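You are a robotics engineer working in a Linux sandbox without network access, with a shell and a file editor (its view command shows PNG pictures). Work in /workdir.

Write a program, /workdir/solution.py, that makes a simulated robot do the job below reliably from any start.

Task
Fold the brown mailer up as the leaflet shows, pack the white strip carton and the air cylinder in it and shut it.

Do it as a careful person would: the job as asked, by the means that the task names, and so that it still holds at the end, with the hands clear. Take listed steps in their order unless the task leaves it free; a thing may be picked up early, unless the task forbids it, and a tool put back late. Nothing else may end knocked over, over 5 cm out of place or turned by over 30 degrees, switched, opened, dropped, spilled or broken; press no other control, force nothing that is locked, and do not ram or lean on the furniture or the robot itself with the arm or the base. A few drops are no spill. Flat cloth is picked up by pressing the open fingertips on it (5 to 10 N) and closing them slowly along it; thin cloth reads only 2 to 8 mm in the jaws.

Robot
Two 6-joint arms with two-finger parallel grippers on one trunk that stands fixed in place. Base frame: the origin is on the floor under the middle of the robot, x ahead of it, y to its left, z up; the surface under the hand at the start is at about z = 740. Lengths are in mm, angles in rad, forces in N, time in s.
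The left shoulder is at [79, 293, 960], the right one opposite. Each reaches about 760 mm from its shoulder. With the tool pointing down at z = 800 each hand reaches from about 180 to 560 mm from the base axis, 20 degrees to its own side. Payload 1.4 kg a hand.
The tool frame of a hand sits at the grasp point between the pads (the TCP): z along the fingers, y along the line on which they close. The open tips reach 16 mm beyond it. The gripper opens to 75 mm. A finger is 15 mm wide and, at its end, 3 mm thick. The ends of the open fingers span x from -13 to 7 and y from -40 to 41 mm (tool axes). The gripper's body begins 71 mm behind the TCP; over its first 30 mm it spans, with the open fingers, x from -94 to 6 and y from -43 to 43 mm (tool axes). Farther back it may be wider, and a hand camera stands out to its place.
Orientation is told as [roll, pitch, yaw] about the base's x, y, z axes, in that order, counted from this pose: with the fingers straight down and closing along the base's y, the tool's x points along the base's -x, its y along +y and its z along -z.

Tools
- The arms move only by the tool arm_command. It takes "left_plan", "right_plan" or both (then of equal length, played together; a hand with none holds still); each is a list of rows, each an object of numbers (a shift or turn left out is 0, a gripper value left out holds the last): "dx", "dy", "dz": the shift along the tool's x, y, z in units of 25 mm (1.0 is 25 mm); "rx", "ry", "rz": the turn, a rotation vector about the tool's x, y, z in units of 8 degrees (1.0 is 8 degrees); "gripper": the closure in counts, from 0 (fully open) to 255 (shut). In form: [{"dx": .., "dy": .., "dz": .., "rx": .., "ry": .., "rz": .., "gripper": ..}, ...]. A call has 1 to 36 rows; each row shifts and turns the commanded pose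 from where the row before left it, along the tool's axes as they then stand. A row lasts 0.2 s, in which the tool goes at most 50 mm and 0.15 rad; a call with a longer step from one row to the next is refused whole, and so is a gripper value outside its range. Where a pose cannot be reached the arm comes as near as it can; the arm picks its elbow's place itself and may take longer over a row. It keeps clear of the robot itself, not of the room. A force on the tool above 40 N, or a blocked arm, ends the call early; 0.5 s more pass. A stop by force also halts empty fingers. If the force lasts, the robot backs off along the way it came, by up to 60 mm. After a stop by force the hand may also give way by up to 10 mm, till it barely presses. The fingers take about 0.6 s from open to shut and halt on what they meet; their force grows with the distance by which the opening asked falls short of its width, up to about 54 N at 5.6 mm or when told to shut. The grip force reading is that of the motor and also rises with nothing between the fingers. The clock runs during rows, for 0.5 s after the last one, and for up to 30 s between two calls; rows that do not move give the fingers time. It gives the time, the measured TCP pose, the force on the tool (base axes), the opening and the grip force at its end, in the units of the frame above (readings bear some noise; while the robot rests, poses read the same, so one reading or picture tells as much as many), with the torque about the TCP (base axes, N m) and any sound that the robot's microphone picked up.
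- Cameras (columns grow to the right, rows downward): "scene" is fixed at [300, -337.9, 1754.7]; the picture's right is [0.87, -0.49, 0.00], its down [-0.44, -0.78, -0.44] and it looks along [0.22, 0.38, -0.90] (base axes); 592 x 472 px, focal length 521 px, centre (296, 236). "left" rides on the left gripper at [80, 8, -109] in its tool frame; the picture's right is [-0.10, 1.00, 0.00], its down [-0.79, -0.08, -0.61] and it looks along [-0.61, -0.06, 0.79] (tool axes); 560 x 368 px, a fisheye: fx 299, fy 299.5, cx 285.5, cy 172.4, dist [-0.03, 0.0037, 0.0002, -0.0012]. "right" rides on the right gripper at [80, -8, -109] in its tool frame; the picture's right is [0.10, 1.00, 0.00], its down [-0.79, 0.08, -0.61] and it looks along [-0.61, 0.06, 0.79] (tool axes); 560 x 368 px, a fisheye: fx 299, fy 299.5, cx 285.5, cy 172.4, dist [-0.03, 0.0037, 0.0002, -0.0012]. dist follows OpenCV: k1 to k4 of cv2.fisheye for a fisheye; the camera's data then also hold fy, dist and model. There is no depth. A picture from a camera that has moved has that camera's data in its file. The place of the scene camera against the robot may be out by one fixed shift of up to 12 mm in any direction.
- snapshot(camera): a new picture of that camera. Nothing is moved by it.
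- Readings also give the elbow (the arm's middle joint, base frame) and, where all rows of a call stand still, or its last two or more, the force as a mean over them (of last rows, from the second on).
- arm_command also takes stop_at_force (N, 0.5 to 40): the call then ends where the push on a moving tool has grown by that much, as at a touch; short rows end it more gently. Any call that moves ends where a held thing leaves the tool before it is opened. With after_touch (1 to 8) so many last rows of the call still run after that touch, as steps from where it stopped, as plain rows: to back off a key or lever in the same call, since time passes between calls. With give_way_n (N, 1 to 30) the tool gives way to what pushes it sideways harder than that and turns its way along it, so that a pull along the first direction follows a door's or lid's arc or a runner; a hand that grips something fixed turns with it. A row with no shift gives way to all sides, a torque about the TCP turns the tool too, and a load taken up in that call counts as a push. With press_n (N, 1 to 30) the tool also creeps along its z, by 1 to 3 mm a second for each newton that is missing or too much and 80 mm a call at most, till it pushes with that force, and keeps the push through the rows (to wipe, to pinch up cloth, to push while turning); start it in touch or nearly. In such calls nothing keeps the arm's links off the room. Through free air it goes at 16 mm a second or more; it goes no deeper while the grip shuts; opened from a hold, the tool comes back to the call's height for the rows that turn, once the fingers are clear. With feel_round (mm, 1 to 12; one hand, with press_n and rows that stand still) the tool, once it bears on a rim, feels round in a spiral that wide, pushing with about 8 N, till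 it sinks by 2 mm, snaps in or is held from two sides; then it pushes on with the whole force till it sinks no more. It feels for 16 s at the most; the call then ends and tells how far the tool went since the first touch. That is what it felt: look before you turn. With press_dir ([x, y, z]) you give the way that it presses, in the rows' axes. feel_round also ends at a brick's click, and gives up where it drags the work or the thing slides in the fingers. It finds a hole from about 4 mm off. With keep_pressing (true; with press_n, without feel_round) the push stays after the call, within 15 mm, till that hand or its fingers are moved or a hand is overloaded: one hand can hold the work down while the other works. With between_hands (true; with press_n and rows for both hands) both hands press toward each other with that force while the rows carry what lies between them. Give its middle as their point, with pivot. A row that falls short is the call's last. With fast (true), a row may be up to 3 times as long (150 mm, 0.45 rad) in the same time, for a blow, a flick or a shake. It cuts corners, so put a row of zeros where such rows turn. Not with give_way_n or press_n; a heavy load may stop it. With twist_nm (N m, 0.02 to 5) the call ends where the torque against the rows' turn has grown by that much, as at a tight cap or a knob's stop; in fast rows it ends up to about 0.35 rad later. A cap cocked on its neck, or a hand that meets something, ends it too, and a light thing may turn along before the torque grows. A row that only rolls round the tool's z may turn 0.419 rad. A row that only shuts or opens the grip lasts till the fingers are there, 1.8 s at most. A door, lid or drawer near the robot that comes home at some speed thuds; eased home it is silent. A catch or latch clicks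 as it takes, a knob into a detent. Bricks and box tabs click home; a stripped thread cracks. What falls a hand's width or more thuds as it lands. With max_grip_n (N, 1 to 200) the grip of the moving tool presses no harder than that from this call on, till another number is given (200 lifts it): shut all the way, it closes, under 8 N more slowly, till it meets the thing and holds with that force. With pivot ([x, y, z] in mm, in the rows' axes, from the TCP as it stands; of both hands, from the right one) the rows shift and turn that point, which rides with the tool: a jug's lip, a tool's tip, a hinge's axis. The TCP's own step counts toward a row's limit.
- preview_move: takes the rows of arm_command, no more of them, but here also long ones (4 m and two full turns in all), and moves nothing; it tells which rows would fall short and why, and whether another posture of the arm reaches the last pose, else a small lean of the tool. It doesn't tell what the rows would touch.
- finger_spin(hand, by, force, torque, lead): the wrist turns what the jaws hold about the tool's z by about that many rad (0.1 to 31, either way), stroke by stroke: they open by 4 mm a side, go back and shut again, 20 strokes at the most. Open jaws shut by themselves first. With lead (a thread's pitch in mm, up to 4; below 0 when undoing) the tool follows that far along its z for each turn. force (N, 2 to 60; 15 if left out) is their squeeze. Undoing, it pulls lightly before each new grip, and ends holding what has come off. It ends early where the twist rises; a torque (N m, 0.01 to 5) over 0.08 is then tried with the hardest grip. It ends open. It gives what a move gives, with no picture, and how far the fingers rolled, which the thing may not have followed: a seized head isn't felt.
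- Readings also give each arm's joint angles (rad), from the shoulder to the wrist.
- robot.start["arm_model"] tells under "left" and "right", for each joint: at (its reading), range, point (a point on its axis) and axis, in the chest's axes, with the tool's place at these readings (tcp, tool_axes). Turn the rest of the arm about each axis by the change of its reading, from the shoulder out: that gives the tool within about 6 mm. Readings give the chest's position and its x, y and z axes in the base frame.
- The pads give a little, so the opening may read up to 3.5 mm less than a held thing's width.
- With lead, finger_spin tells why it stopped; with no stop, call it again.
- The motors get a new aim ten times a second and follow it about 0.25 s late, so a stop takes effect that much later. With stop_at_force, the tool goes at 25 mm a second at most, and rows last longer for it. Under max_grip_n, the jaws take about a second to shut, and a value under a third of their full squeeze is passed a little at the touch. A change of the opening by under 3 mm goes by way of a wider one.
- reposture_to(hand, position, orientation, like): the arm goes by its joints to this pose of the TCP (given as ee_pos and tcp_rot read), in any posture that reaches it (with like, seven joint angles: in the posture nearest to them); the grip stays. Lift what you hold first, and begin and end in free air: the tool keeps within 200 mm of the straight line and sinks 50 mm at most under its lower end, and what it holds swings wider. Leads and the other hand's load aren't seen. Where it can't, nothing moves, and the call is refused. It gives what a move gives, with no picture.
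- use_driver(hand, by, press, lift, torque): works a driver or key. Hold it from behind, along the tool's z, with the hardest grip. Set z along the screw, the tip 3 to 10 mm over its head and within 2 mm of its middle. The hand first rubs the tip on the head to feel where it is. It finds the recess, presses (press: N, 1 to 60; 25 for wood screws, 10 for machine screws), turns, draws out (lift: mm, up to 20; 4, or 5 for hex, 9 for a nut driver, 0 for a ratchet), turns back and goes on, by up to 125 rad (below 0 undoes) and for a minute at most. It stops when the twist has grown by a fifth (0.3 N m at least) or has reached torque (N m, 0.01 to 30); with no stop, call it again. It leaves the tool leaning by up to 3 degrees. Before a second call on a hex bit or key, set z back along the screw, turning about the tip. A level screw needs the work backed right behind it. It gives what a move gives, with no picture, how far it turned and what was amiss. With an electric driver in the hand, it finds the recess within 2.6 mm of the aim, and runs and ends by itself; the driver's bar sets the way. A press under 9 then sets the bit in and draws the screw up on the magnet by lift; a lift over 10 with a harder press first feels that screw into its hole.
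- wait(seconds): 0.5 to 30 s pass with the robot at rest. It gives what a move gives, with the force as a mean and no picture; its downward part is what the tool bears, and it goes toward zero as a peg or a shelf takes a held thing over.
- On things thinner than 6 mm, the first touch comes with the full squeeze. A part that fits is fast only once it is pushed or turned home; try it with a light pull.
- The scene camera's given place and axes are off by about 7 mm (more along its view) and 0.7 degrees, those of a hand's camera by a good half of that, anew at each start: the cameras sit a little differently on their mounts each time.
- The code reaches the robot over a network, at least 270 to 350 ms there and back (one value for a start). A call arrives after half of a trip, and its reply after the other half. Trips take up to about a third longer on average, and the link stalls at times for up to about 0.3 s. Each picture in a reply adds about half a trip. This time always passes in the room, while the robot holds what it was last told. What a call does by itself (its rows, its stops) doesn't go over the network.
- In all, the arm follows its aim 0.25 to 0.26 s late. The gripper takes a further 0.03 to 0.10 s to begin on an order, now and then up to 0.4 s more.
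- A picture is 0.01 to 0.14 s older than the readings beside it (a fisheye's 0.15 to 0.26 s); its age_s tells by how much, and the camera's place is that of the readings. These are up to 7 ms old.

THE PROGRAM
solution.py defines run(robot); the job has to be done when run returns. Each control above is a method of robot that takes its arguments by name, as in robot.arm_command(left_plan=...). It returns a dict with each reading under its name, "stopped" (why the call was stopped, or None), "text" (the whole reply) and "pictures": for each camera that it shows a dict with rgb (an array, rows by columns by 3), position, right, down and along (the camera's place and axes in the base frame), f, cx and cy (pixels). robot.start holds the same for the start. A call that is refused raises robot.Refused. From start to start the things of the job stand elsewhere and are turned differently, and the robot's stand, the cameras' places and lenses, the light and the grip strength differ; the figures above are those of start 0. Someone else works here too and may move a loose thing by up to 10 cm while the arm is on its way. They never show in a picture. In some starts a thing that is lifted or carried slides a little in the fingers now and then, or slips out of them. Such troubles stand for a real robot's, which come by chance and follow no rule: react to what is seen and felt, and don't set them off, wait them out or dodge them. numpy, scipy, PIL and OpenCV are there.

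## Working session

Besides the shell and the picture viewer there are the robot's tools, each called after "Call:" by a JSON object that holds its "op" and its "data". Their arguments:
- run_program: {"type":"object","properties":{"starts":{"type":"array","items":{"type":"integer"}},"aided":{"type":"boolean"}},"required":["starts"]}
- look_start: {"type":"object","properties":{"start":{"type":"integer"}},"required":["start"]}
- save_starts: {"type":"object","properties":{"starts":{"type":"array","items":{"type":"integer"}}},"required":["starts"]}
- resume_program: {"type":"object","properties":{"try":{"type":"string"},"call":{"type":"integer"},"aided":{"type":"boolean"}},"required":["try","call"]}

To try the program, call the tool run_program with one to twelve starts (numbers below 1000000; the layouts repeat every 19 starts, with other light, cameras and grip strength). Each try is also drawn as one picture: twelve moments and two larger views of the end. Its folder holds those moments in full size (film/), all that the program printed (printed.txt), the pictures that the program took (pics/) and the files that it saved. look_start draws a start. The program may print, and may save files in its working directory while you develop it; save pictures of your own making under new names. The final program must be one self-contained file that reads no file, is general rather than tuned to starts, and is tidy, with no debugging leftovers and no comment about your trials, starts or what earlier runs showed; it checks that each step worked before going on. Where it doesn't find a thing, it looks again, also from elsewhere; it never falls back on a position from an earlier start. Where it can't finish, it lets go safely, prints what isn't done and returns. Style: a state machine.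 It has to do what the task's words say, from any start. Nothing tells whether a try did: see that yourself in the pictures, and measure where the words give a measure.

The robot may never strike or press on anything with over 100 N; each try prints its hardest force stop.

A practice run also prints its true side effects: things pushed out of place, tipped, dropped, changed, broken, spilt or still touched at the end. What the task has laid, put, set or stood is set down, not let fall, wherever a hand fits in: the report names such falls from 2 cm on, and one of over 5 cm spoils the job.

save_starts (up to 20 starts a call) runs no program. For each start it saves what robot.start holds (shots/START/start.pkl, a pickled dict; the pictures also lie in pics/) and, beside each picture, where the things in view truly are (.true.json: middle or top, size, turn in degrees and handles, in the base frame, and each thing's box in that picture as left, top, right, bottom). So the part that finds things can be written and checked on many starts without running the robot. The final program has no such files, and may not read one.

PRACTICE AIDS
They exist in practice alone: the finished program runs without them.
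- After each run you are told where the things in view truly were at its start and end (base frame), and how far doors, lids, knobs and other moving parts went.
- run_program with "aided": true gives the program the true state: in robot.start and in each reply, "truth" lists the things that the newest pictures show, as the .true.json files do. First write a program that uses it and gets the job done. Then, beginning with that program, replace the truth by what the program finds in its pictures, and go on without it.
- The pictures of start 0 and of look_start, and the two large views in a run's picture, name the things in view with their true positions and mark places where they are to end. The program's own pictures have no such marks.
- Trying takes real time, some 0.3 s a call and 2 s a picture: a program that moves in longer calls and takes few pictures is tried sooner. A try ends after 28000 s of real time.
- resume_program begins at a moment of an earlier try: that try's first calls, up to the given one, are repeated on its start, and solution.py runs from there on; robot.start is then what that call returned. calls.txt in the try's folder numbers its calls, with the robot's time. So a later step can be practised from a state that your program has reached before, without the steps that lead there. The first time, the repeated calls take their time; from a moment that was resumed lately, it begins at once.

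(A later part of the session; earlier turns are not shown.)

```bash
cd /workdir && sed -n 1,420p src/e_job.py
```

```text
# ---------------------------------------------------------------- the job

SIDEWAYS = (340, -55, 90)      # where the mailer lies while its front and back walls are raised
STRAIGHT = (374, 15, 0)         # and where it stands from then on
COLUMN = 102                   # how far the blank keeps from the robot's axis
WORK_AREA = [(100, -130), (300, -315), (465, -315), (570, -265), (590, 0), (570, 285), (470, 345), (325, 345), (100, 130)]
PARKS = {'carton': (555, -300), 'cylinder': (535, 340)}
ASIDE = {'left': Way((300, 410, 1045), aim(0, 22), width=OPEN), 'right': Way((230, -540, 1045), aim(-40, 22), width=OPEN)}
SWINGS = {'left': (0, 30, 60, -30), 'right': (0, -30, 30, 60)}      # how far an arm may swing from there
CLOSE_UP = Way((330, 220, TABLE + 265), ry(-6) @ aim(-62, 19), width=OPEN)
BESIDE = Way((-45, 200, 130), lean(20, 0, 15))
SIDE_VIEW = Way((-20, 200, 110), lean(50, -90), width=OPEN)
BY_FLAP = Way((15, 200, 225), lean(40, 80, 15), width=50)
OVER_LID = [Way((-25, 170, 110), lean(25), width=0), Way((-40, 170, 215), lean(10, 0, 20)), Way((-20, 120, 258), lean(10, 0, 35)), Way((10, 0, 258), lean(20, 0, 35))]
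# Where each item is set down in the mailer, and how far forward it may end. It is set down aslant, for the wrist to clear the lid.
PACKING = {'carton': (pose((8, 0, CARD + 4), ry(-10) @ rz(90)), 1), 'cylinder': (pose((-18, 0, CARD + 1.5), ry(-5) @ rz(90)), -48)}
WEDGE = 28                     # how far from the flap's crease a jaw bears on the lid
WEDGE_FLAP = 113               # the flap's angle from which on it stays between the jaws
WEDGE_TILT = 115               # the lid's angle at which that hand is upright
SKID = 6                       # how far the mailer slides back while its flap is bent
MATCH = .72                    # how well an item's print has to be matched
FIT = .7                       # and how much of the mailer's outline
CLEARLY = 70                   # how many more pixels a less likely outcome has to explain
PINCH = 0.3                    # the opening to ask for on card
VISITS = 10                    # how often a state is entered at most
STATES = ['survey', 'clear_table', 'turn_blank', 'crease_back', 'crease_front', 'back_wall', 'front_wall', 'turn_back',
          'ears right', 'ears left', 'square', 'crease_side left', 'roll_side left', 'crease_side right', 'roll_side right',
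          'pack carton', 'pack cylinder', 'wing left', 'wing right', 'tuck', 'shut']
Fit = collections.namedtuple('Fit', 'overlap share box angles')
Hold = collections.namedtuple('Hold', 'cost grip end goal')
FRONT, BACK, SIDE = (59, 121.5), (59, 122, 237, 293), (103.4, 166.4, 173.2, 234.7)


def on_wall(x, hinge, angle, r, R, push=0, off=3, **rest):
    """The fingertip on the outside of a wall that stands at that angle on the crease y = hinge."""
    along = np.array([0, cosd(angle), sind(angle)])
    out = np.array([0, sind(angle), -cosd(angle)])
    return Way((x, hinge, CARD / 2) + r * along + off * out, R, push=-push * out, **rest)


def on_panel(name, point, angles, R, push=0, off=3, **rest):
    """The fingertip on the outside of a panel, at a point that is told as the blank lies flat."""
    T = panel_poses(angles)[name]
    return Way(apply(T, (*point, -off)), R, push=push * T[:3, 2], **rest)


def by_edge(x, creases, angles, deep=18, tilt=0, pull=0, down=0, width=PINCH):
    """The jaws on the free edge of a strip of panels; its creases and, last, its edge lie flat at the given y."""
    P, turned = np.array([x, creases[0], CARD / 2]), 0
    for angle, length in zip(angles, np.diff(creases)):
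        turned += angle
        along = np.array([0, cosd(turned), sind(turned)])
        P = P + length * along
    return Way(P - deep * along, lean(90 - turned, 0, tilt), push=pull * along + (0, 0, -down), width=width)


def cheapest(option):
    return option[0]


def over(grip):
    """The way above a grip from which the hand's camera sees the whole item."""
    return grip.but(P=(45 * np.sign(grip.R[0, 0]) - 85 * grip.R[0, 2], -100 * grip.R[1, 2], 100), width=OPEN)


def footprint(name, margin=0):
    return [(x, y, 0) for x, y in band(-ITEMS[name][0] / 2 - margin, ITEMS[name][0] / 2 + margin, ITEMS[name][1] / 2 + margin)]


def course(start, goal, share, count):
    """Poses of the flat blank along a share of its way to the goal, which bends round the robot's column."""
    stops = [blend(start, goal, s) for s in np.linspace(0, share, count)]
    short = [max(0, COLUMN - np.hypot(*apply(T, OUTLINE_POINT)[:, :2].T).min()) for T in stops]
    return [pose((min(x, 12 * k), 0, 0)) @ T for k, (x, T) in enumerate(zip(short, stops))]


class Floor:
    """A map of the table, in cells of 4 mm."""

    POINTS = np.dstack([*np.meshgrid(np.arange(0, 800, 4.), np.arange(-600, 600, 4.)), np.full((300, 200), TABLE)])

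    @staticmethod
    def cells(*polygons):
        mask = np.zeros((300, 200), np.uint8)
        for P in polygons:
            cv2.fillPoly(mask, [((np.array(P)[:, :2] + (0, 600)) / 4).round().astype(np.int32)], 1)
        return mask > 0


class Job:
    def __init__(self, robot):
        self.arms = Arms(robot)
        self.eyes = Eyes(self.arms)
        self.box, self.angles, self.items, self.outcomes = np.eye(4), {}, {}, [{}]
        self.visits = collections.Counter()

    def work(self):
        """Runs the states. After trouble the hands let go, the mailer is looked at anew and the state is tried again."""
        state, upset = 'survey', False
        faults = (Trouble, self.arms.robot.Refused, ValueError, IndexError, StopIteration, cv2.error)
        while state != 'done' and self.visits[state] < VISITS:
            self.visits[state] += 1
            try:
                if upset:
                    self.let_go()
                    if state != 'survey':
                        self.outcomes.reverse()
                        self.see(shift=20, turn=8)
                state, upset = self.step(state), False
            except faults as trouble:
                print(f'{state}: {trouble}')
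                upset = True
        try:
            self.stand_aside() if state == 'done' else self.let_go()
        except faults as trouble:
            print(f'The hands may not be clear: {trouble}')
        print('The mailer is packed and shut.' if state == 'done' else 'Not done: ' + ', '.join(STATES[STATES.index(state):]))

    def step(self, state):
        name, *what = state.split()
        return getattr(self, name)(*what)

    @property
    def frame(self):
        """The mailer's frame, turned by quarters to lie about as the robot's does."""
        return self.box @ pose(R=rz(-90 * round(yaw_of(self.box) / 90)))

    def move(self, paths, **how):
        """Takes hands through ways that are given for the left hand in the working frame."""
        self.arms.go({h: [w.sided(h).moved(self.frame) for w in ways] for h, ways in paths.items()}, **how)

    def press(self, hand, way, force=16, drag=0):
        self.arms.press(hand, way.but(push=(0, drag, -force)).sided(hand).moved(self.frame))

    def firmly(self, hand, ways, axes=(1, 1, 1), more=(0, 0, 0), **how):
        """Takes a hand through ways one by one, and makes up for how far it is held back along the axes.

        Gives what it adds to the ways by then, and how far the hand still is from the last one.
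        """
        for way in ways:
            self.move({hand: [way.shifted(*more)]}, **how)
            short = self.arms.lag(hand) @ self.frame[:3, :3] * (1, SIGN[hand], 1) - more
            more = np.clip(more + .7 * short * axes, -20, 20)
        return more, short

    def here(self, hand):
        return self.arms.way[hand].moved(inv(self.frame)).sided(hand)

    def expect(self, *outcomes):
        """Notes the angles at which a step may leave the creases, the hoped-for ones first. They may also stay as they are."""
        self.outcomes = [*outcomes, {}]

    def fit(self, view, angles, loose, shift, turn):
        """Fits the mailer to a view. Its angles are known, but for the loose ones, which may be off by so many degrees."""
        names = list(PANELS)[1:] + ['tilt']
        sigma = np.array([loose.get(n, 1.5 * (n in PANELS)) for n in names])
        mean = np.array([angles.get(n, 0) for n in names])
        flat = lambda u: self.box @ pose((shift * u[0], shift * u[1], 0), rz(turn * u[2]))
        state = lambda u: (flat(u) @ about((59, 0, 0), (0, 1, 0), mean[-1] + sigma[-1] * u[-1]), dict(zip(names, mean + sigma * u[3:])))
        u, covariance, share = settle([view], state, 3 + len(names))
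        box, found = state(u)
        #% self.arms.robot.compare(flat(u), {n: found[n] for n in loose}, share, (view.card * view.cover(box, found)).sum())
        return Fit((view.card * view.cover(box, found)).sum(), share, flat(u), {**angles, **{n: found[n] for n in loose}})

    def judge(self, view, shift, turn, scale):
        """The best fit among the outcomes. Later ones, and angles in between, have to explain the view clearly better."""
        loose = {n: scale * max(6, abs(angle - self.angles.get(n, 0)) / 3) for outcome in self.outcomes for n, angle in outcome.items()}
        if scale > 1:
            loose = {**dict.fromkeys(self.angles, 4 * scale), **loose}
        better = lambda a, b: b if b.overlap > a.overlap + CLEARLY else a
        fit = lambda angles, loose: self.fit(view, {**self.angles, **angles}, loose, scale * shift, scale * turn)
        best = functools.reduce(better, [fit(outcome, {}) for outcome in self.outcomes])
        return better(best, fit(best.angles, loose)) if loose else best

    def see(self, shift=10, turn=3):
        """Looks at the mailer. In doubt, looks again from elsewhere and allows for more."""
        plain = lambda view: view.shown(self.box, {**self.angles, **self.outcomes[0]}) > .45
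        view = self.eyes.look('scene')
        fit = plain(view) and self.judge(view, shift, turn, 1)
        if not fit or fit.share < FIT:
            for view in filter(plain, self.other_views()):
                fits = (self.judge(view, shift, turn, scale) for scale in (1, 2, 4))
                fit = next((fit for fit in fits if fit.share > FIT), None) or self.judge(view, shift, turn, 1)
                if fit.share > FIT - .12:
                    break
            else:
                raise Trouble('the mailer does not look as it should')
        self.angles, self.outcomes = fit.angles, [{}]
        self.moved_to(fit.box)

    def moved_to(self, box):
        """Notes the mailer's new pose. What lies in it has gone along."""
        self.items.update({name: box @ inv(self.box) @ place for name, place in self.items.items() if self.inside(name)})
        self.box = box

    def overviews(self):
        """Pictures of the scene camera with the arms swung to ever other places, first to where they hide least."""
        self.stand_aside()
        swing = lambda h, deg: about(self.arms.model[h].root[:3, 3], (0, 0, 1), deg)
        balls = {h: np.array(self.eyes.limbs(h)) for h in HANDS}
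        shade = lambda h, deg: self.eyes.shade(np.c_[apply(swing(h, deg), balls[h][:, :3]), balls[h][:, 3]]) + abs(deg) / 1000
        for degs in zip(*[sorted(SWINGS[h], key=functools.partial(shade, h)) for h in HANDS]):
            arcs = {h: [ASIDE[h].moved(swing(h, s * deg)) for s in (0, .5, 1)] for h, deg in zip(HANDS, degs) if deg}
            if arcs:
                self.arms.go(arcs, rest=1)
            view = self.eyes.look('scene')
            if arcs:
                self.arms.go({h: arc[::-1] for h, arc in arcs.items()})
            yield view

    def other_views(self):
        """Pictures of the mailer with the arms away, then from each hand, then with the arms elsewhere."""
        overviews = self.overviews()
        yield next(overviews)
        for h in HANDS:
            self.arms.travel(h, CLOSE_UP.sided(h), rest=1)
            view = self.eyes.look(h)
            self.arms.travel(h, ASIDE[h])
            yield view
        yield from overviews

    def let_go(self):
        """Opens jaws that may hold the card, backs the hands out along their fingers and stands aside."""
        for h in HANDS:
            way = self.arms.way[h].by_tip().but(width=OPEN * (self.arms.width(h) > 1))
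            back = way.but(P=way.P - 45 * way.R[:, 2])
            if way.P[2] < TABLE + 240:
                self.arms.go({h: [way, back if self.arms.reaches(h, back) else way]}, step=12, max_grip_n=200)
        self.stand_aside()
        self.arms.anchor()

    def stand_aside(self):
        """Takes the hands up over the lid, and then out of the scene camera's view of the table."""
        for h in HANDS:
            way = self.arms.way[h].by_tip()
            if gap(way.T, ASIDE[h].T)[0] > 30:
                x, y, z = way.P
                straight = [way.but(P=(x, y, top)) for top in np.arange(TABLE + 260, z, -30)]
                tilted = [way.but(P=(max(x, 300), y, max(z, TABLE + 260)), R=ry(-tilt) @ way.R) for tilt in (0, 15, 30)]
                first = next((up for up in straight if self.arms.reaches(h, up)), way)
                self.arms.go({h: [first, next((up for up in tilted if self.arms.reaches(h, up)), first)]})
                self.arms.travel(h, ASIDE[h])

    def viewpoint(self, hand, R, taken):
        """A way, far from those taken, from which the hand's camera sees much of the flat blank."""
        def worth(way):
            P = apply(inv(way.T @ self.arms.model[hand].lens) @ self.box, OUTLINE_POINT)
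            pixels = np.abs(lens(self.arms.robot.start['pictures'][hand], P) - (280, 160))
            seen = (pixels < (250, 140)).all(1) & (np.linalg.norm(P, axis=1) < 450)
            return seen.sum() + .2 * min([np.linalg.norm(way.P - other.P) for other in taken] + [150])
        ways = [Way(P, R).sided(hand) for P in itertools.product(range(280, 461, 45), range(-100, 261, 45), (815, 880))]
        return next(way for way in sorted(ways, key=worth, reverse=True) if self.arms.reaches(hand, way, 20))

    def survey(self):
        """Finds the blank and, by views of it, the errors of the arms and the cameras."""
        for scene in self.overviews():
            box = scene.find_blank()
            if box is not None:
                break
        else:
            raise Trouble('the blank was not found')
        self.box, shots = box, []
        for h in HANDS:
            ways = []
            for stance in ((0, -90, 30), (0, -55, 0), (50, -10, 0), (55, 0, 25), (15, 0, 25), (10, 55, 0), (0, 0, 0)):
                ways.append(self.viewpoint(h, lean(*stance), ways))
                self.arms.travel(h, ways[-1], rest=2)
                view = self.eyes.look(h)
                shots.append((h, self.arms.joints(h), view))
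            self.arms.travel(h, ASIDE[h])
        box = self.eyes.calibrate(box, scene, shots)
        if box is None:
            raise Trouble('the views of the blank do not agree')
        self.box = box
        #% self.arms.robot.gauge(self)
        return 'clear_table'

    def find(self, name):
        """Looks for an item all over the table: with the scene camera and the arms out of its way, then with the hand's camera."""
        for view in self.overviews():
            self.eyes.note_room(view.bare() | ndimage.binary_dilation(view.cover(self.box, self.angles), iterations=4))
            value, place = view.find_item(name, (450, 200 * SIGN[ITEM_HAND[name]]), 400)
            #% self.arms.robot.compare_item(name, value, place)
            if value > MATCH:
                break
        else:
            place = self.scan(name)
        self.items[name] = place
        self.eyes.note_room(ndimage.binary_dilation(view.fill([view.pixels(apply(place, footprint(name, 22)))]), iterations=4))

    def scan(self, name):
        """An item's pose, sought with its hand's camera from high over the table."""
        hand = ITEM_HAND[name]
        for x, y, heading in ((420, 330, 0), (320, 330, 0), (320, 270, 70), (370, 60, 70), (370, 120, 0)):
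            way = Way((x, y, TABLE + 265), ry(-12) @ aim(heading), width=OPEN).sided(hand)
            self.arms.travel(hand, way, rest=1)
            place = self.look_at(name, way.P + 130 * unit(-way.R[:, 0] * (1, 1, 0)), 220)
            if place is not None:
                return place
        raise Trouble(f'the {name} was not found')

    def fits(self, way):
        """Whether a hand stays clear of the mailer's side walls and its lid, once they stand."""
        x, y, z = apply(inv(self.box) @ way.T, np.vstack([HAND_EDGES, HAND_CORNERS])).T
        walls = (np.abs(x) < 65) & (np.abs(np.abs(y) - 100) < 12) & (z < 74)
        lid = (x > 55) & (np.abs(y) < 150) & (z < 240)
        return 'left outer' not in self.angles or not (walls | lid).any()

    def corners(self, name):
        """An item's corners in the mailer's frame."""
        return apply(inv(self.box) @ self.items[name], footprint(name))

    def inside(self, name):
        return bool((np.abs(self.corners(name)[:, :2] - (5, 0)) < (70, 104)).all())

    def holds(self, name, goals):
        """The easiest grip on an item (in its own frame), with the hand's way at one of the goals, which are (cost, pose) each.

        A hand that is rolled to one side reaches farther that way. The item then settles square between the jaws.
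        """
        hand, place, (length, width, _) = ITEM_HAND[name], self.items[name], ITEMS[name]
        shifts, side = (length / 2 - 22) * np.linspace(-1, 1, 5), math.degrees(math.asin(11 / width))
        free = lambda *ways: all(self.fits(way) and self.arms.reaches(hand, way, 23, .72) for way in ways)
        risk = lambda grip: sum(self.eyes.risk(way.moved(place)) for way in (grip, grip.shifted(z=45).toward(over(grip), .5)))
        takes = [(abs(shift) + abs(tilt) + 40 * abs(k) + risk(rolled), square, rolled)
                 for heading, shift, tilt, k in itertools.product((0, 180), shifts, (0, 15, -15, 30, -30, 42), (0, 1, -1))
                 for square in [Way((shift, 0, 7), aim(heading, tilt))] for rolled in [square.but(R=rx(k * side) @ square.R)]]
        best = Hold(math.inf, None, None, None)
        for cost, square, rolled in sorted(takes, key=cheapest):
            if cost < best.cost and free(rolled.moved(place), over(rolled).moved(place)):
                holds = [Hold(cost + more + self.eyes.risk(end), rolled, end, goal) for more, goal in goals if cost + more < best.cost
                         for turn in (0, 180) for end in [square.moved(goal @ pose(R=rz(turn)))]]
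                best = next((hold for hold in sorted(holds, key=cheapest) if hold.cost < best.cost and free(hold.end, hold.end.shifted(z=85))), best)
        return best

    def look_at(self, name, near, reach, level=0):
        """An item's pose as its hand's camera sees it near a point, or None."""
        value, place = self.eyes.look(ITEM_HAND[name]).find_item(name, near, reach, level)
        #% self.arms.robot.compare_item(name, value, place)
        return place if value > MATCH - .07 * (level > 0) else None

    def pick(self, name, goals):
        """Takes an item so that it can be set down at one of the goals. Gives the hand's ways at both places, and that goal."""
        hand, width = ITEM_HAND[name], ITEMS[name][1]
        for attempt in range(6):
            place = self.items[name]
            _, grip, end, goal = self.holds(name, goals)
            if grip is None:
                raise Trouble(f'the {name} lies out of reach')
            self.arms.travel(hand, over(grip).moved(place), rest=1)
            seen = self.look_at(name, place[:3, 3], 110)
            if seen is not None:
                self.items[name] = seen @ pose(R=rz(180 * (abs(yaw_of(inv(place) @ seen)) > 90)))
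                if gap(place, self.items[name])[0] > 20 or gap(place, self.items[name])[1] > .17:
                    continue
            elif attempt % 3 < 2:
                self.find(name)
                continue
            start, wide = grip.moved(self.items[name]), width + 14 if self.inside(name) else width + 22 if abs(grip.R[1, 2]) > .1 else OPEN
            self.arms.go({hand: [start.but(width=wide).shifted(0, 0, 45), start]}, step=22, rest=1)
            self.arms.go({hand: [start.but(width=0)]}, rest=3, max_grip_n=30)
            if abs(self.arms.width(hand) - width) < 6:
                return start, end, goal
            self.arms.go({hand: [start.but(width=wide)]}, rest=2, max_grip_n=200)
            self.arms.go({hand: [start.shifted(z=85)]})
            self.find(name)
        raise Trouble(f'the {name} could not be picked up')

    def set_down(self, name, way, room):
        """Lowers a held item the last bit, opens the jaws by `room` and lifts the hand."""
        hand = ITEM_HAND[name]
        self.arms.go({hand: [way.but(push=(0, 0, -2))]}, step=8, rest=1)
        self.arms.go({hand: [way.but(width=min(ITEMS[name][1] + room, OPEN))]}, rest=2, max_grip_n=200)
        self.arms.go({hand: [way.shifted(z=30), way.shifted(z=95)]}, step=20)

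    def carrying_height(self, name, start, stop):
        """How high the held item goes between two ways: low, in case it slips, where it and the hand pass over bare table alone."""
        half = self.arms.halfway(ITEM_HAND[name], start, stop)
        ways = [a.toward(b, s) for a, b in ((start, half), (half, stop)) for s in np.linspace(0, 1, 8)]
        swept = Floor.cells(*[apply(way.T @ inv(start.T) @ self.items[name], footprint(name, 8)) for way in ways])
        mailer = Floor.cells(apply(self.box, [(x, y, 0) for x, y in band(-75, 75, 115)]))
        bare = self.eyes.clear(Floor.POINTS[swept]).mean() > .99 and not (swept & mailer).any()
        return next((z for z in (35, 60) if bare and max(self.eyes.risk(way.shifted(z=z - 10)) for way in ways) < 10), 95)

    def transfer(self, name, goals, via=None):
        """Picks an item up and sets it down at one of the goals. Into the mailer it goes from the point via, over the side wall."""
        hand = ITEM_HAND[name]
        for _ in range(6):
            start, end, goal = self.pick(name, goals)
            stop = end if via is None else end.but(P=(*via[:2], end.P[2]))
            low = self.carrying_height(name, start, stop)
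            high = low if via is None else 85
            try:
                self.arms.go({hand: [start.shifted(z=low)]}, step=30, keep=True)
                self.arms.travel(hand, stop.shifted(z=low), keep=True)
                self.arms.go({hand: [stop.shifted(z=high), end.shifted(z=high), end.shifted(z=14)]}, step=25, keep=True)
                if self.arms.width(hand) > ITEMS[name][1] - 6:
                    self.items[name] = goal
                    return self.set_down(name, end, 30 if via is None else 8)
            except Slip:
                pass
            except Trouble:
                if abs(self.arms.width(hand) - ITEMS[name][1]) < 6:
                    self.arms.go({hand: [self.arms.way[hand].but(P=(*self.arms.way[hand].P[:2], start.P[2] + 85))]})
                    self.arms.travel(hand, start.shifted(z=85))
                    self.set_down(name, start, 30)
                raise
            self.find(name)
            self.arms.anchor()
        raise Trouble(f'the {name} keeps slipping out of the jaws')

    def clear_table(self):
        """Moves the items out of the room that the work needs, to bare parts of the table."""
        stops = course(self.box, on_table(*SIDEWAYS), 1, 25)
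        panels = [np.c_[outline, np.zeros(len(outline))] for _, _, _, outline in PANELS.values()]
        needed = Floor.cells(WORK_AREA) | ndimage.binary_dilation(Floor.cells(*[apply(T, P) for T in stops for P in panels]), iterations=5)
        for name in ITEMS:
            self.find(name)
```

```bash
cd /workdir && sed -n 420,720p src/e_job.py
```

```text
            self.find(name)
        for name in ITEMS:
            if (needed & Floor.cells(apply(self.items[name], footprint(name)))).any():
                self.transfer(name, self.parking(name, needed))
        return 'turn_blank'

    def parking(self, name, needed):
        """Places for an item outside the needed cells from which its hand can easily take it again, as (cost, pose)."""
        hand, options = ITEM_HAND[name], []
        for x, y, yaw in itertools.product(range(-300, 136, 15), range(-135, 136, 15), (0, 25, -25, 50, -50, 90)):
            spot = on_table(*np.add(PARKS[name], (x, y)), yaw)
            if not (needed & Floor.cells(apply(spot, footprint(name, 6)))).any() and self.eyes.clear(Floor.POINTS[Floor.cells(apply(spot, footprint(name, 20)))]).mean() > .99:
                options.append((math.hypot(x, y) / 2 + abs(yaw) / 4 + self.eyes.risk(Way((0, 0, 7), aim(0, 20)).moved(spot)), spot))
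        handy = lambda spot: any(self.arms.reaches(hand, Way((0, 0, 7), aim(0, tilt)).moved(spot), 23, .8) for tilt in (0, 15, 30, 42))
        return list(itertools.islice((option for option in sorted(options, key=cheapest) if handy(option[1])), 150))

    def drag(self, goal):
        """Slides the flat blank toward the goal under two fingertips, set far apart on small panels."""
        spots = [(x, s * y, CARD) for x, y in ((-90, 127), (0, 135), (90, 127), (185, 115), (265, 0), (-90, 0)) for s in (1, -1)]
        for share in (1, .7, .5, .3):
            stops = course(self.box, goal, share, 7)
            tracks = [np.array([apply(T, spot) for T in stops]) for spot in spots]
            handy = {h: [t for t in tracks if t[:, 0].min() > 268 and self.arms.span(h, t).max() < 530] for h in HANDS}
            pairs = [((a - b)[:, 1].min(), a, b) for a in handy['left'] for b in handy['right']]
            apart, *pair = max(pairs, key=lambda p: p[0], default=(0,))
            if apart > 190:
                break
        else:
            raise Trouble('the blank lies out of reach')
        ways = {h: [Way(P, self.arms.stance(h, P), push=2.5 * unit(v + 1e-6), width=0)
                    for P, v in zip(track, np.gradient(track, axis=0))] for h, track in zip(HANDS, pair)}
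        down = {h: np.array([0, 0, -4.5]) for h in HANDS}
        both = lambda k, *legs: {h: [ways[h][k].shifted(z=z).but(push=s * down[h]) for z, s in legs] for h in HANDS}
        self.arms.go(both(0, (45, 0), (10, 0)))
        self.arms.go(both(0, (0, 0), (0, 1)), step=6)
        for h in HANDS:
            while self.arms.reading[h + '_force'][2] < 2.5 and down[h][2] > -8:
                down[h][2] -= 2
                self.arms.go(both(0, (0, 1)))
        self.arms.go({h: [way.but(push=way.push + down[h]) for way in ways[h]] for h in HANDS}, step=16, turn=.08)
        self.arms.go(both(-1, (0, .9), (0, 0), (10, 0), (45, 0)), step=15)
        self.arms.go({h: [Way((330, 270, TABLE + 130), aim(), width=0).sided(h)] for h in HANDS})
        self.box = stops[-1]

    def lies_at(self, goal, tries):
        """Whether the mailer lies at the goal. After many tries, less is asked."""
        slack = 1 + max(0, tries - 5) / 4
        return gap(self.box, goal)[0] < 12 * slack and abs(yaw_of(inv(goal) @ self.box)) < 4.5 * slack

    def turn_blank(self):
        """Turns the flat blank sideways, so that one hand can work on the lid's side and the other on the front."""
        goal = on_table(*SIDEWAYS)
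        if self.lies_at(goal, self.visits['turn_blank']):
            self.arms.anchor()
            return 'crease_back'
        stages = max(1, math.ceil(abs(yaw_of(goal) - yaw_of(self.box)) / 62))
        self.drag(blend(self.box, blend(self.box, goal, 1 / stages), 1.15))
        self.see(shift=20, turn=8)
        return 'turn_blank'

    def pinch(self, hand, grip, wide=50):
        """Shuts the jaws, which stand round a card, and tells whether they hold it."""
        self.move({hand: [grip.but(width=wide)]}, step=10)
        self.move({hand: [grip]}, rest=1)
        if self.arms.width(hand) > 1.2:
            return True
        self.move({hand: [grip.but(width=wide)]})
        return False

    def scoop(self, hand, y, z, grip):
        """Slides one jaw, at the height z, under a raised edge at y and takes the edge. Tells whether that worked."""
        low = lambda dy, dz: Way((grip.P[0], y + dy, z + dz), lean(54), (0, 28, 16), width=56)
        self.move({hand: [low(18, 12), low(10, 0)]}, step=20)
        self.move({hand: [low(-15, 0)]}, step=7)
        #@ **self.arms.later
        if abs(self.frame[:3, 1] @ self.arms.lag(hand)) < 9 and self.pinch(hand, grip, 56):
            return True
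        self.move({hand: [low(20, 16)]})
        return False

    def take_edge(self, hand, names, creases, lifted, grip):
        """Takes the free edge of a strip of panels between the jaws, which end at the grip.

        If the strip lies flat, a fingertip is pressed against the edge, rolled in under it and lifts it till the creases stand at
        the angles `lifted`. The edge then stays far enough off the table for a jaw to go under it.
        """
        x, y = grip.P[0], creases[-1]
        edge = lambda deep, **how: by_edge(x, creases, [self.angles.get(name, 0) for name in names], deep, **how)
        height = edge(0).P[2]
        if height > 55:
            self.move({hand: [edge(-35, width=50).shifted(z=30), edge(-25, width=50)]})
            if self.pinch(hand, edge(20)):
                return
            raise Trouble('a raised edge was missed')
        self.move({hand: [Way((x, y + 15, 95), lean(14, 6), width=0)]})
        if height > 12 and self.scoop(hand, y, 4, grip):
            return
        pry = lambda dy, z, out, heading, tilt, *push: Way((x, y + dy, z), lean(out, heading, tilt), (6.5, -3, 16), (0, *push), 0)
        arc = [by_edge(x, creases, s * np.array(lifted), deep=14).P for s in (.7, 1)]
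        for _ in range(3):
            self.move({hand: [pry(14, 40, 14, 6, 0, 0, 0), pry(11, 14, 14, 6, 0, 0, 0)]})
            self.move({hand: [pry(7, 0, 14, 6, 0, 0, -2), pry(0, 0, 14, 6, 0, -5, -2)]}, step=4)
            self.move({hand: [pry(0, 0, 14, 6, 0, -8, -1), pry(0, 5, 14, 6, -8, -8, 0), pry(0, 10, 14, 6, -25, -8, 0), pry(0, 11, 16, -15, -25, -8, 0),
                              pry(-1, 18, 38, -15, -25, -4, 0), pry(-3, 32, 54, -15, -22, -3, 0)]}, step=4)
            self.move({hand: [pry(-15, 42, 58, -10, -15, -1, 0), *[pry(P[1] - y, P[2], 56, -3, -5, 0, 0) for P in arc]]}, step=9, turn=.1)
            self.move({hand: [pry(arc[0][1] - y, arc[0][2], 56, 0, 0, 0, 0), pry(15, 45, 46, 0, 0, 0, 0)]}, step=20)
            if self.scoop(hand, y, 4, grip):
                return
        raise Trouble('an edge of the blank could not be lifted')

    def pin_from_front(self):
        """Pins the base with the right hand, which comes from above in case the blank has tipped onto its lid."""
        hold = Way((-15, 20, CARD), lean(52), (0, 3, 16), width=0)
        if not self.arms.presses('right'):
            self.move({'right': [hold.but(P=(-15, 130, 135), R=lean(35)), hold.but(P=(-15, 35, 115), R=lean(28))]})
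            self.move({'right': [hold.but(P=(-15, 22, 35), R=lean(35)), hold.shifted(z=14)]}, step=18, rest=1)
            self.press('right', hold)

    def crease_back(self):
        """Raises the back wall by the lid's far edge, to give it a first bend."""
        arc = lambda *angles, **how: by_edge(0, BACK, angles, **how)
        self.expect({'back': 26, 'lid': 7, 'tilt': 0}, {'back': 26, 'lid': 7, 'tilt': 25})
        self.pin_from_front()
        #@ later=dict(back=9, lid=10, flap=9)
        self.take_edge('left', ('back', 'lid', 'flap'), BACK, (29, 13, 4), arc(12, 4, 2))
        #@ back=80, lid=2, flap=0
        self.move({'left': [*[arc(a, b, 0, pull=3) for a, b in ((18, 6), (28, 3), (40, 3), (53, 3), (66, 3)) if a > self.angles.get('back', 0)],
                            arc(82, 1, 0, pull=2)]}, step=12)
        #@ back=48, lid=0
        self.move({'left': [arc(66, 0, 0), arc(48, 0, 0)]}, step=20)
        self.check_pinch('left')
        self.angles.update(back=26, lid=7, tilt=0)
        return 'crease_front'

    def check_pinch(self, hand):
        if self.arms.width(hand) < 1.2:
            raise Trouble(f'the card is not in the {hand} hand')

    def crease_front(self):
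        """Tips the blank by its lid, so that the right hand can take the front wall and give it a first bend."""
        x, tip = -15, 26
        arc = lambda *angles, **how: by_edge(0, BACK, angles, **how)
        if not 1.2 < self.arms.width('left') < 6:
            return 'crease_back'
        self.expect({'front': 14}, {'front': 14, 'tilt': 25}, {'tilt': 25})
        self.move({'right': [Way((-15, 30, 20), lean(55)), Way((x, 140, 75), lean(50))]})
        #@ M=self.box @ about((59, 0, 0), (0, 1, 0), 13), later={}
        self.move({'left': [arc(32, 0, 0), arc(17, 0, 0)]}, step=12)
        if not self.scoop('right', 120, 14, by_edge(x, (-59, 121.5), [tip])):
            raise Trouble('the front wall was not caught')
        self.move({'left': [arc(17, 0, 0, width=50), arc(22, 0, 0, deep=-20, width=50).but(R=lean(60))]}, step=20)
        bend = lambda angle, **how: by_edge(x, FRONT, [angle], **how)
        #@ front=34
        self.move({'right': [bend(32), bend(45, down=2.5)]}, step=8)
        self.check_pinch('right')
        #@ front=19
        self.move({'right': [bend(30), bend(30, width=30), bend(30, deep=-20, width=30), Way((x, 145, 80), lean(45))]}, step=12)
        self.pin_from_front()
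        self.expect({'front': 14, 'back': 25}, {'front': 14, 'back': 25, 'tilt': 22})
        self.see(shift=15, turn=4)
        return 'back_wall'

    def back_wall(self):
        """Pushes the back wall far over and holds it there, so that it springs back to about upright."""
        x, start = -10, self.angles['back']
        if start > 72:
            return 'front_wall'
        self.expect({'back': 81, 'tilt': 0})
        push = lambda *steps: [on_wall(x, 59, a, 52, lean(out), f, width=0) for a, out, f in steps if a > start]
        ways = push((48, 72, 0), (60, 68, 1), (75, 60, 3), (88, 52, 5), (100, 45, 6), (115, 35, 7), (128, 25, 8), (140, 15, 12))
        self.pin_from_front()
        self.move({'left': [Way((25, 290, 150), lean(46), width=0), Way((25, 285, 85), lean(46)), Way((20, 245, 42), lean(58)),
                            Way((10, 205, 28), lean(70)), Way((x, 121, 27), lean(70))]})
        #@ back=140
        self.move({'left': ways}, step=8)
        self.arms.wait(8)
        #@ back=84
        self.move({'left': push((125, 25, 4), (105, 40, 2), (84, 50, 0)) + [Way((x, 90, 55), lean(50))]}, step=12)
        self.see()
        return 'back_wall'

    def front_wall(self):
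        """The same for the front wall, while the left hand pins the base from over the lid."""
        x, start = np.clip(314 - apply(self.frame, (0, -59, 0))[0], -32, 0), self.angles['front']
        if start > 72:
            return 'turn_back'
        self.expect({'front': 82})
        push = lambda *steps: [on_wall(x, 59, a, 51, lean(out, 0, tilt), f, width=0) for a, out, tilt, f in steps if a > start]
        under = lambda r, off: on_wall(x, 59, start, r, lean(54), off=off, width=0)
        hold = Way((x + 77, 10, CARD), lean(0, 0, 3), width=0)
        clear = [Way((-15, 30, 25), lean(50))] * self.arms.presses('right') + [Way((x, 145, 75), lean(50), width=0), Way((x, 142, 18), lean(56))]
        self.move({'left': OVER_LID + [Way((20, 0, 110), lean(0, 0, 10)), hold.shifted(z=14)], 'right': clear}, rest=1)
        self.press('left', hold, 22, -2)
        #@ front=30
        self.move({'right': [Way((x, 132, 4), lean(54), width=0), under(51, 8.5)]}, step=8)
        #@ front=140
        self.move({'right': push((25, 58, 0, 3), (48, 62, 0, 3.5), (70, 60, 8, 4), (90, 58, 12, 4.5), (110, 56, 12, 5.5), (126, 53, 12, 7), (140, 50, 12, 10))}, step=8, turn=.08)
        self.arms.wait(8)
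        #@ front=84
        self.move({'right': push((125, 52, 12, 4), (105, 52, 10, 2), (84, 50, 8, 0)) + [Way((x, 105, 62), lean(45))]}, step=12)
        self.move({'left': [hold, Way((35, 5, 130), lean(0, 0, 15)), *OVER_LID[:1:-1], Way((-60, 330, 200), lean(0, 0, 10))],
                   'right': [Way((-10, 140, 95), lean(25))]})
        self.see()
        self.arms.anchor()
        return 'front_wall'

    def slide(self, goal, heading=90):
        """Takes the mailer by its front wall and slides it to the goal."""
        slant = 90 - self.angles['front']
        grip = lambda box, width=PINCH: Way((-59 - 38 * sind(slant), 0, 38), ry(-slant) @ aim(heading), width=width).moved(box)
        self.arms.go({'right': [Way((-115, 0, 100), aim(min(heading, 0)), width=40).moved(self.box), grip(self.box, 40).shifted(z=55), grip(self.box, 40)]}, rest=1)
        self.arms.go({'right': [grip(self.box)]}, rest=1)
        self.check_pinch('right')
        #@ M=goal
        self.arms.go({'right': [grip(blend(self.box, goal, s)) for s in (.25, .5, .75, 1)]}, step=15, turn=.08)
        self.moved_to(goal)
        self.arms.go({'right': [grip(goal, 40)]}, rest=1)
        self.arms.go({'right': [grip(goal, 40).shifted(z=55), Way((-115, 0, 100), aim(0)).moved(goal)]})

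    def turn_back(self):
        """Slides the mailer round till the lid is on the far side."""
        goal = on_table(*STRAIGHT)
        if self.lies_at(goal, self.visits['turn_back']):
            return 'ears right'
        self.angles['back'] = min(self.angles['back'], 77)
        if yaw_of(self.box) > 60:
            self.slide(blend(self.box, goal, .5), -90)
        else:
            self.slide(goal)
        self.see()
        return 'turn_back'

    def rise(self, *hands):
        """Takes hands out of the box and to their own sides."""
        paths = {}
        for h in hands:
            now = self.here(h).by_tip()
            paths[h] = [now, now.but(P=(now.P[0] - 25, now.P[1] + 12, 95)) if now.P[2] < 90 else now, BESIDE]
        if any(gap(path[0].T, BESIDE.T)[0] > 20 for path in paths.values()):
            self.move(paths)

    def review(self):
        """Ends a step: takes both hands off the mailer and looks at it."""
        self.rise(*HANDS)
        self.see()

    def ready(self, room=32):
        """Begins a step: brings the mailer back to its place if it has wandered, and both hands beside it."""
        x, y = self.box[:2, 3] - STRAIGHT[:2]
        if not (-14 < x < room and abs(y) < 28 and abs(yaw_of(self.box)) < 7) and self.angles.get('lid', 0) < 20:
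            self.stand_aside()
            self.slide(on_table(*STRAIGHT))
            self.review()
        self.rise(*HANDS)
        self.arms.anchor()

    def hold(self, hand, x=-14, z=CARD):
        """Pins the base to the table, through what lies on it up to the height z."""
        way = Way((x, 8 - z / 3, z), lean(23 - z / 5, 0, 22), (6.5, 3, 16), width=0)
        self.move({hand: [way.but(P=(-45, 150, 110)), way.but(P=(x - 26, 20, 95)), way.shifted(z=14)]})
        self.press(hand, way)

    def front_ear(self, hand):
        at = lambda a, out, heading, back, f, off=4: on_panel('left front ear', (-83, 142), {**self.angles, 'left front ear': a}, lean(out, heading, 0, back), f, off, width=0)
        first = at(0, 10, 68, 20, 0, 18)
        self.move({hand: [first.shifted(z=70), first]})
        #@ **{hand + ' front ear': 70}
        self.move({hand: [at(0, 10, 68, 20, 0), at(35, 15, 58, 18, 1), at(70, 25, 35, 16, 1.5)]}, step=9)
        #@ **{hand + ' front ear': 140}
        self.move({hand: [at(95, 32, 15, 18, 1.5), at(120, 38, 0, 18, 1.5), at(140, 42, 0, 16, 2)]}, step=9)
        self.arms.wait(7)
        #@ **{hand + ' front ear': 83}
        self.move({hand: [at(110, 40, 0, 18, 1), at(83, 40, 0, 18, 0, 10), at(83, 45, 0, 10, 0, 60).shifted(z=10)]}, step=15)

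    def back_ear(self, hand):
        at = lambda a, out, tilt, f, off=6: on_panel('left back ear', (86, 142), {**self.angles, 'left back ear': a}, lean(out, 0, tilt), f, off, width=0)
        first = at(0, 62, -8, 0, 20)
        self.move({hand: [first.shifted(-60, 50, 15), first.shifted(0, 45, 10), first]})
        #@ **{hand + ' back ear': 70}
        self.move({hand: [at(0, 62, -8, 0), at(35, 62, 0, 1), at(70, 62, 12, 2)]}, step=9)
        #@ **{hand + ' back ear': 140}
        self.move({hand: [at(95, 62, 24, 2.5), at(120, 60, 30, 3), at(148, 63, 32, 4.5)]}, step=9)
        self.arms.wait(7)
        #@ **{hand + ' back ear': 83}
        self.move({hand: [at(110, 60, 30, 1), at(83, 55, 20, 0, 12), at(83, 45, 15, 0, 60).shifted(-20, 0, 15)]}, step=15)

    def square(self):
        """Pushes the front and back walls, which have given way, upright again."""
        hand = 'left'
        if min(self.angles['back'], self.angles['front']) > 75:
            return 'crease_side left'
        self.ready(14)
        self.expect({'back': 81, 'front': 82})
        self.hold('right')
        back = lambda a, y, f=0, off=8: on_panel('back', (160, y), {'back': a}, lean(62, 0, -10), f, off, width=0)
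        #@ back=66
        self.move({hand: [back(66, 165, 0, 20).shifted(x=-50, z=-20), back(66, 165, 0, 16), back(66, 108, 0, 16)]}, step=20)
        #@ back=92
        self.move({hand: [back(93, 108, 1)]}, step=8, rest=2)
        #@ back=83
        self.move({hand: [back(78, 108), back(78, 170, 0, 12)]}, step=15)
```

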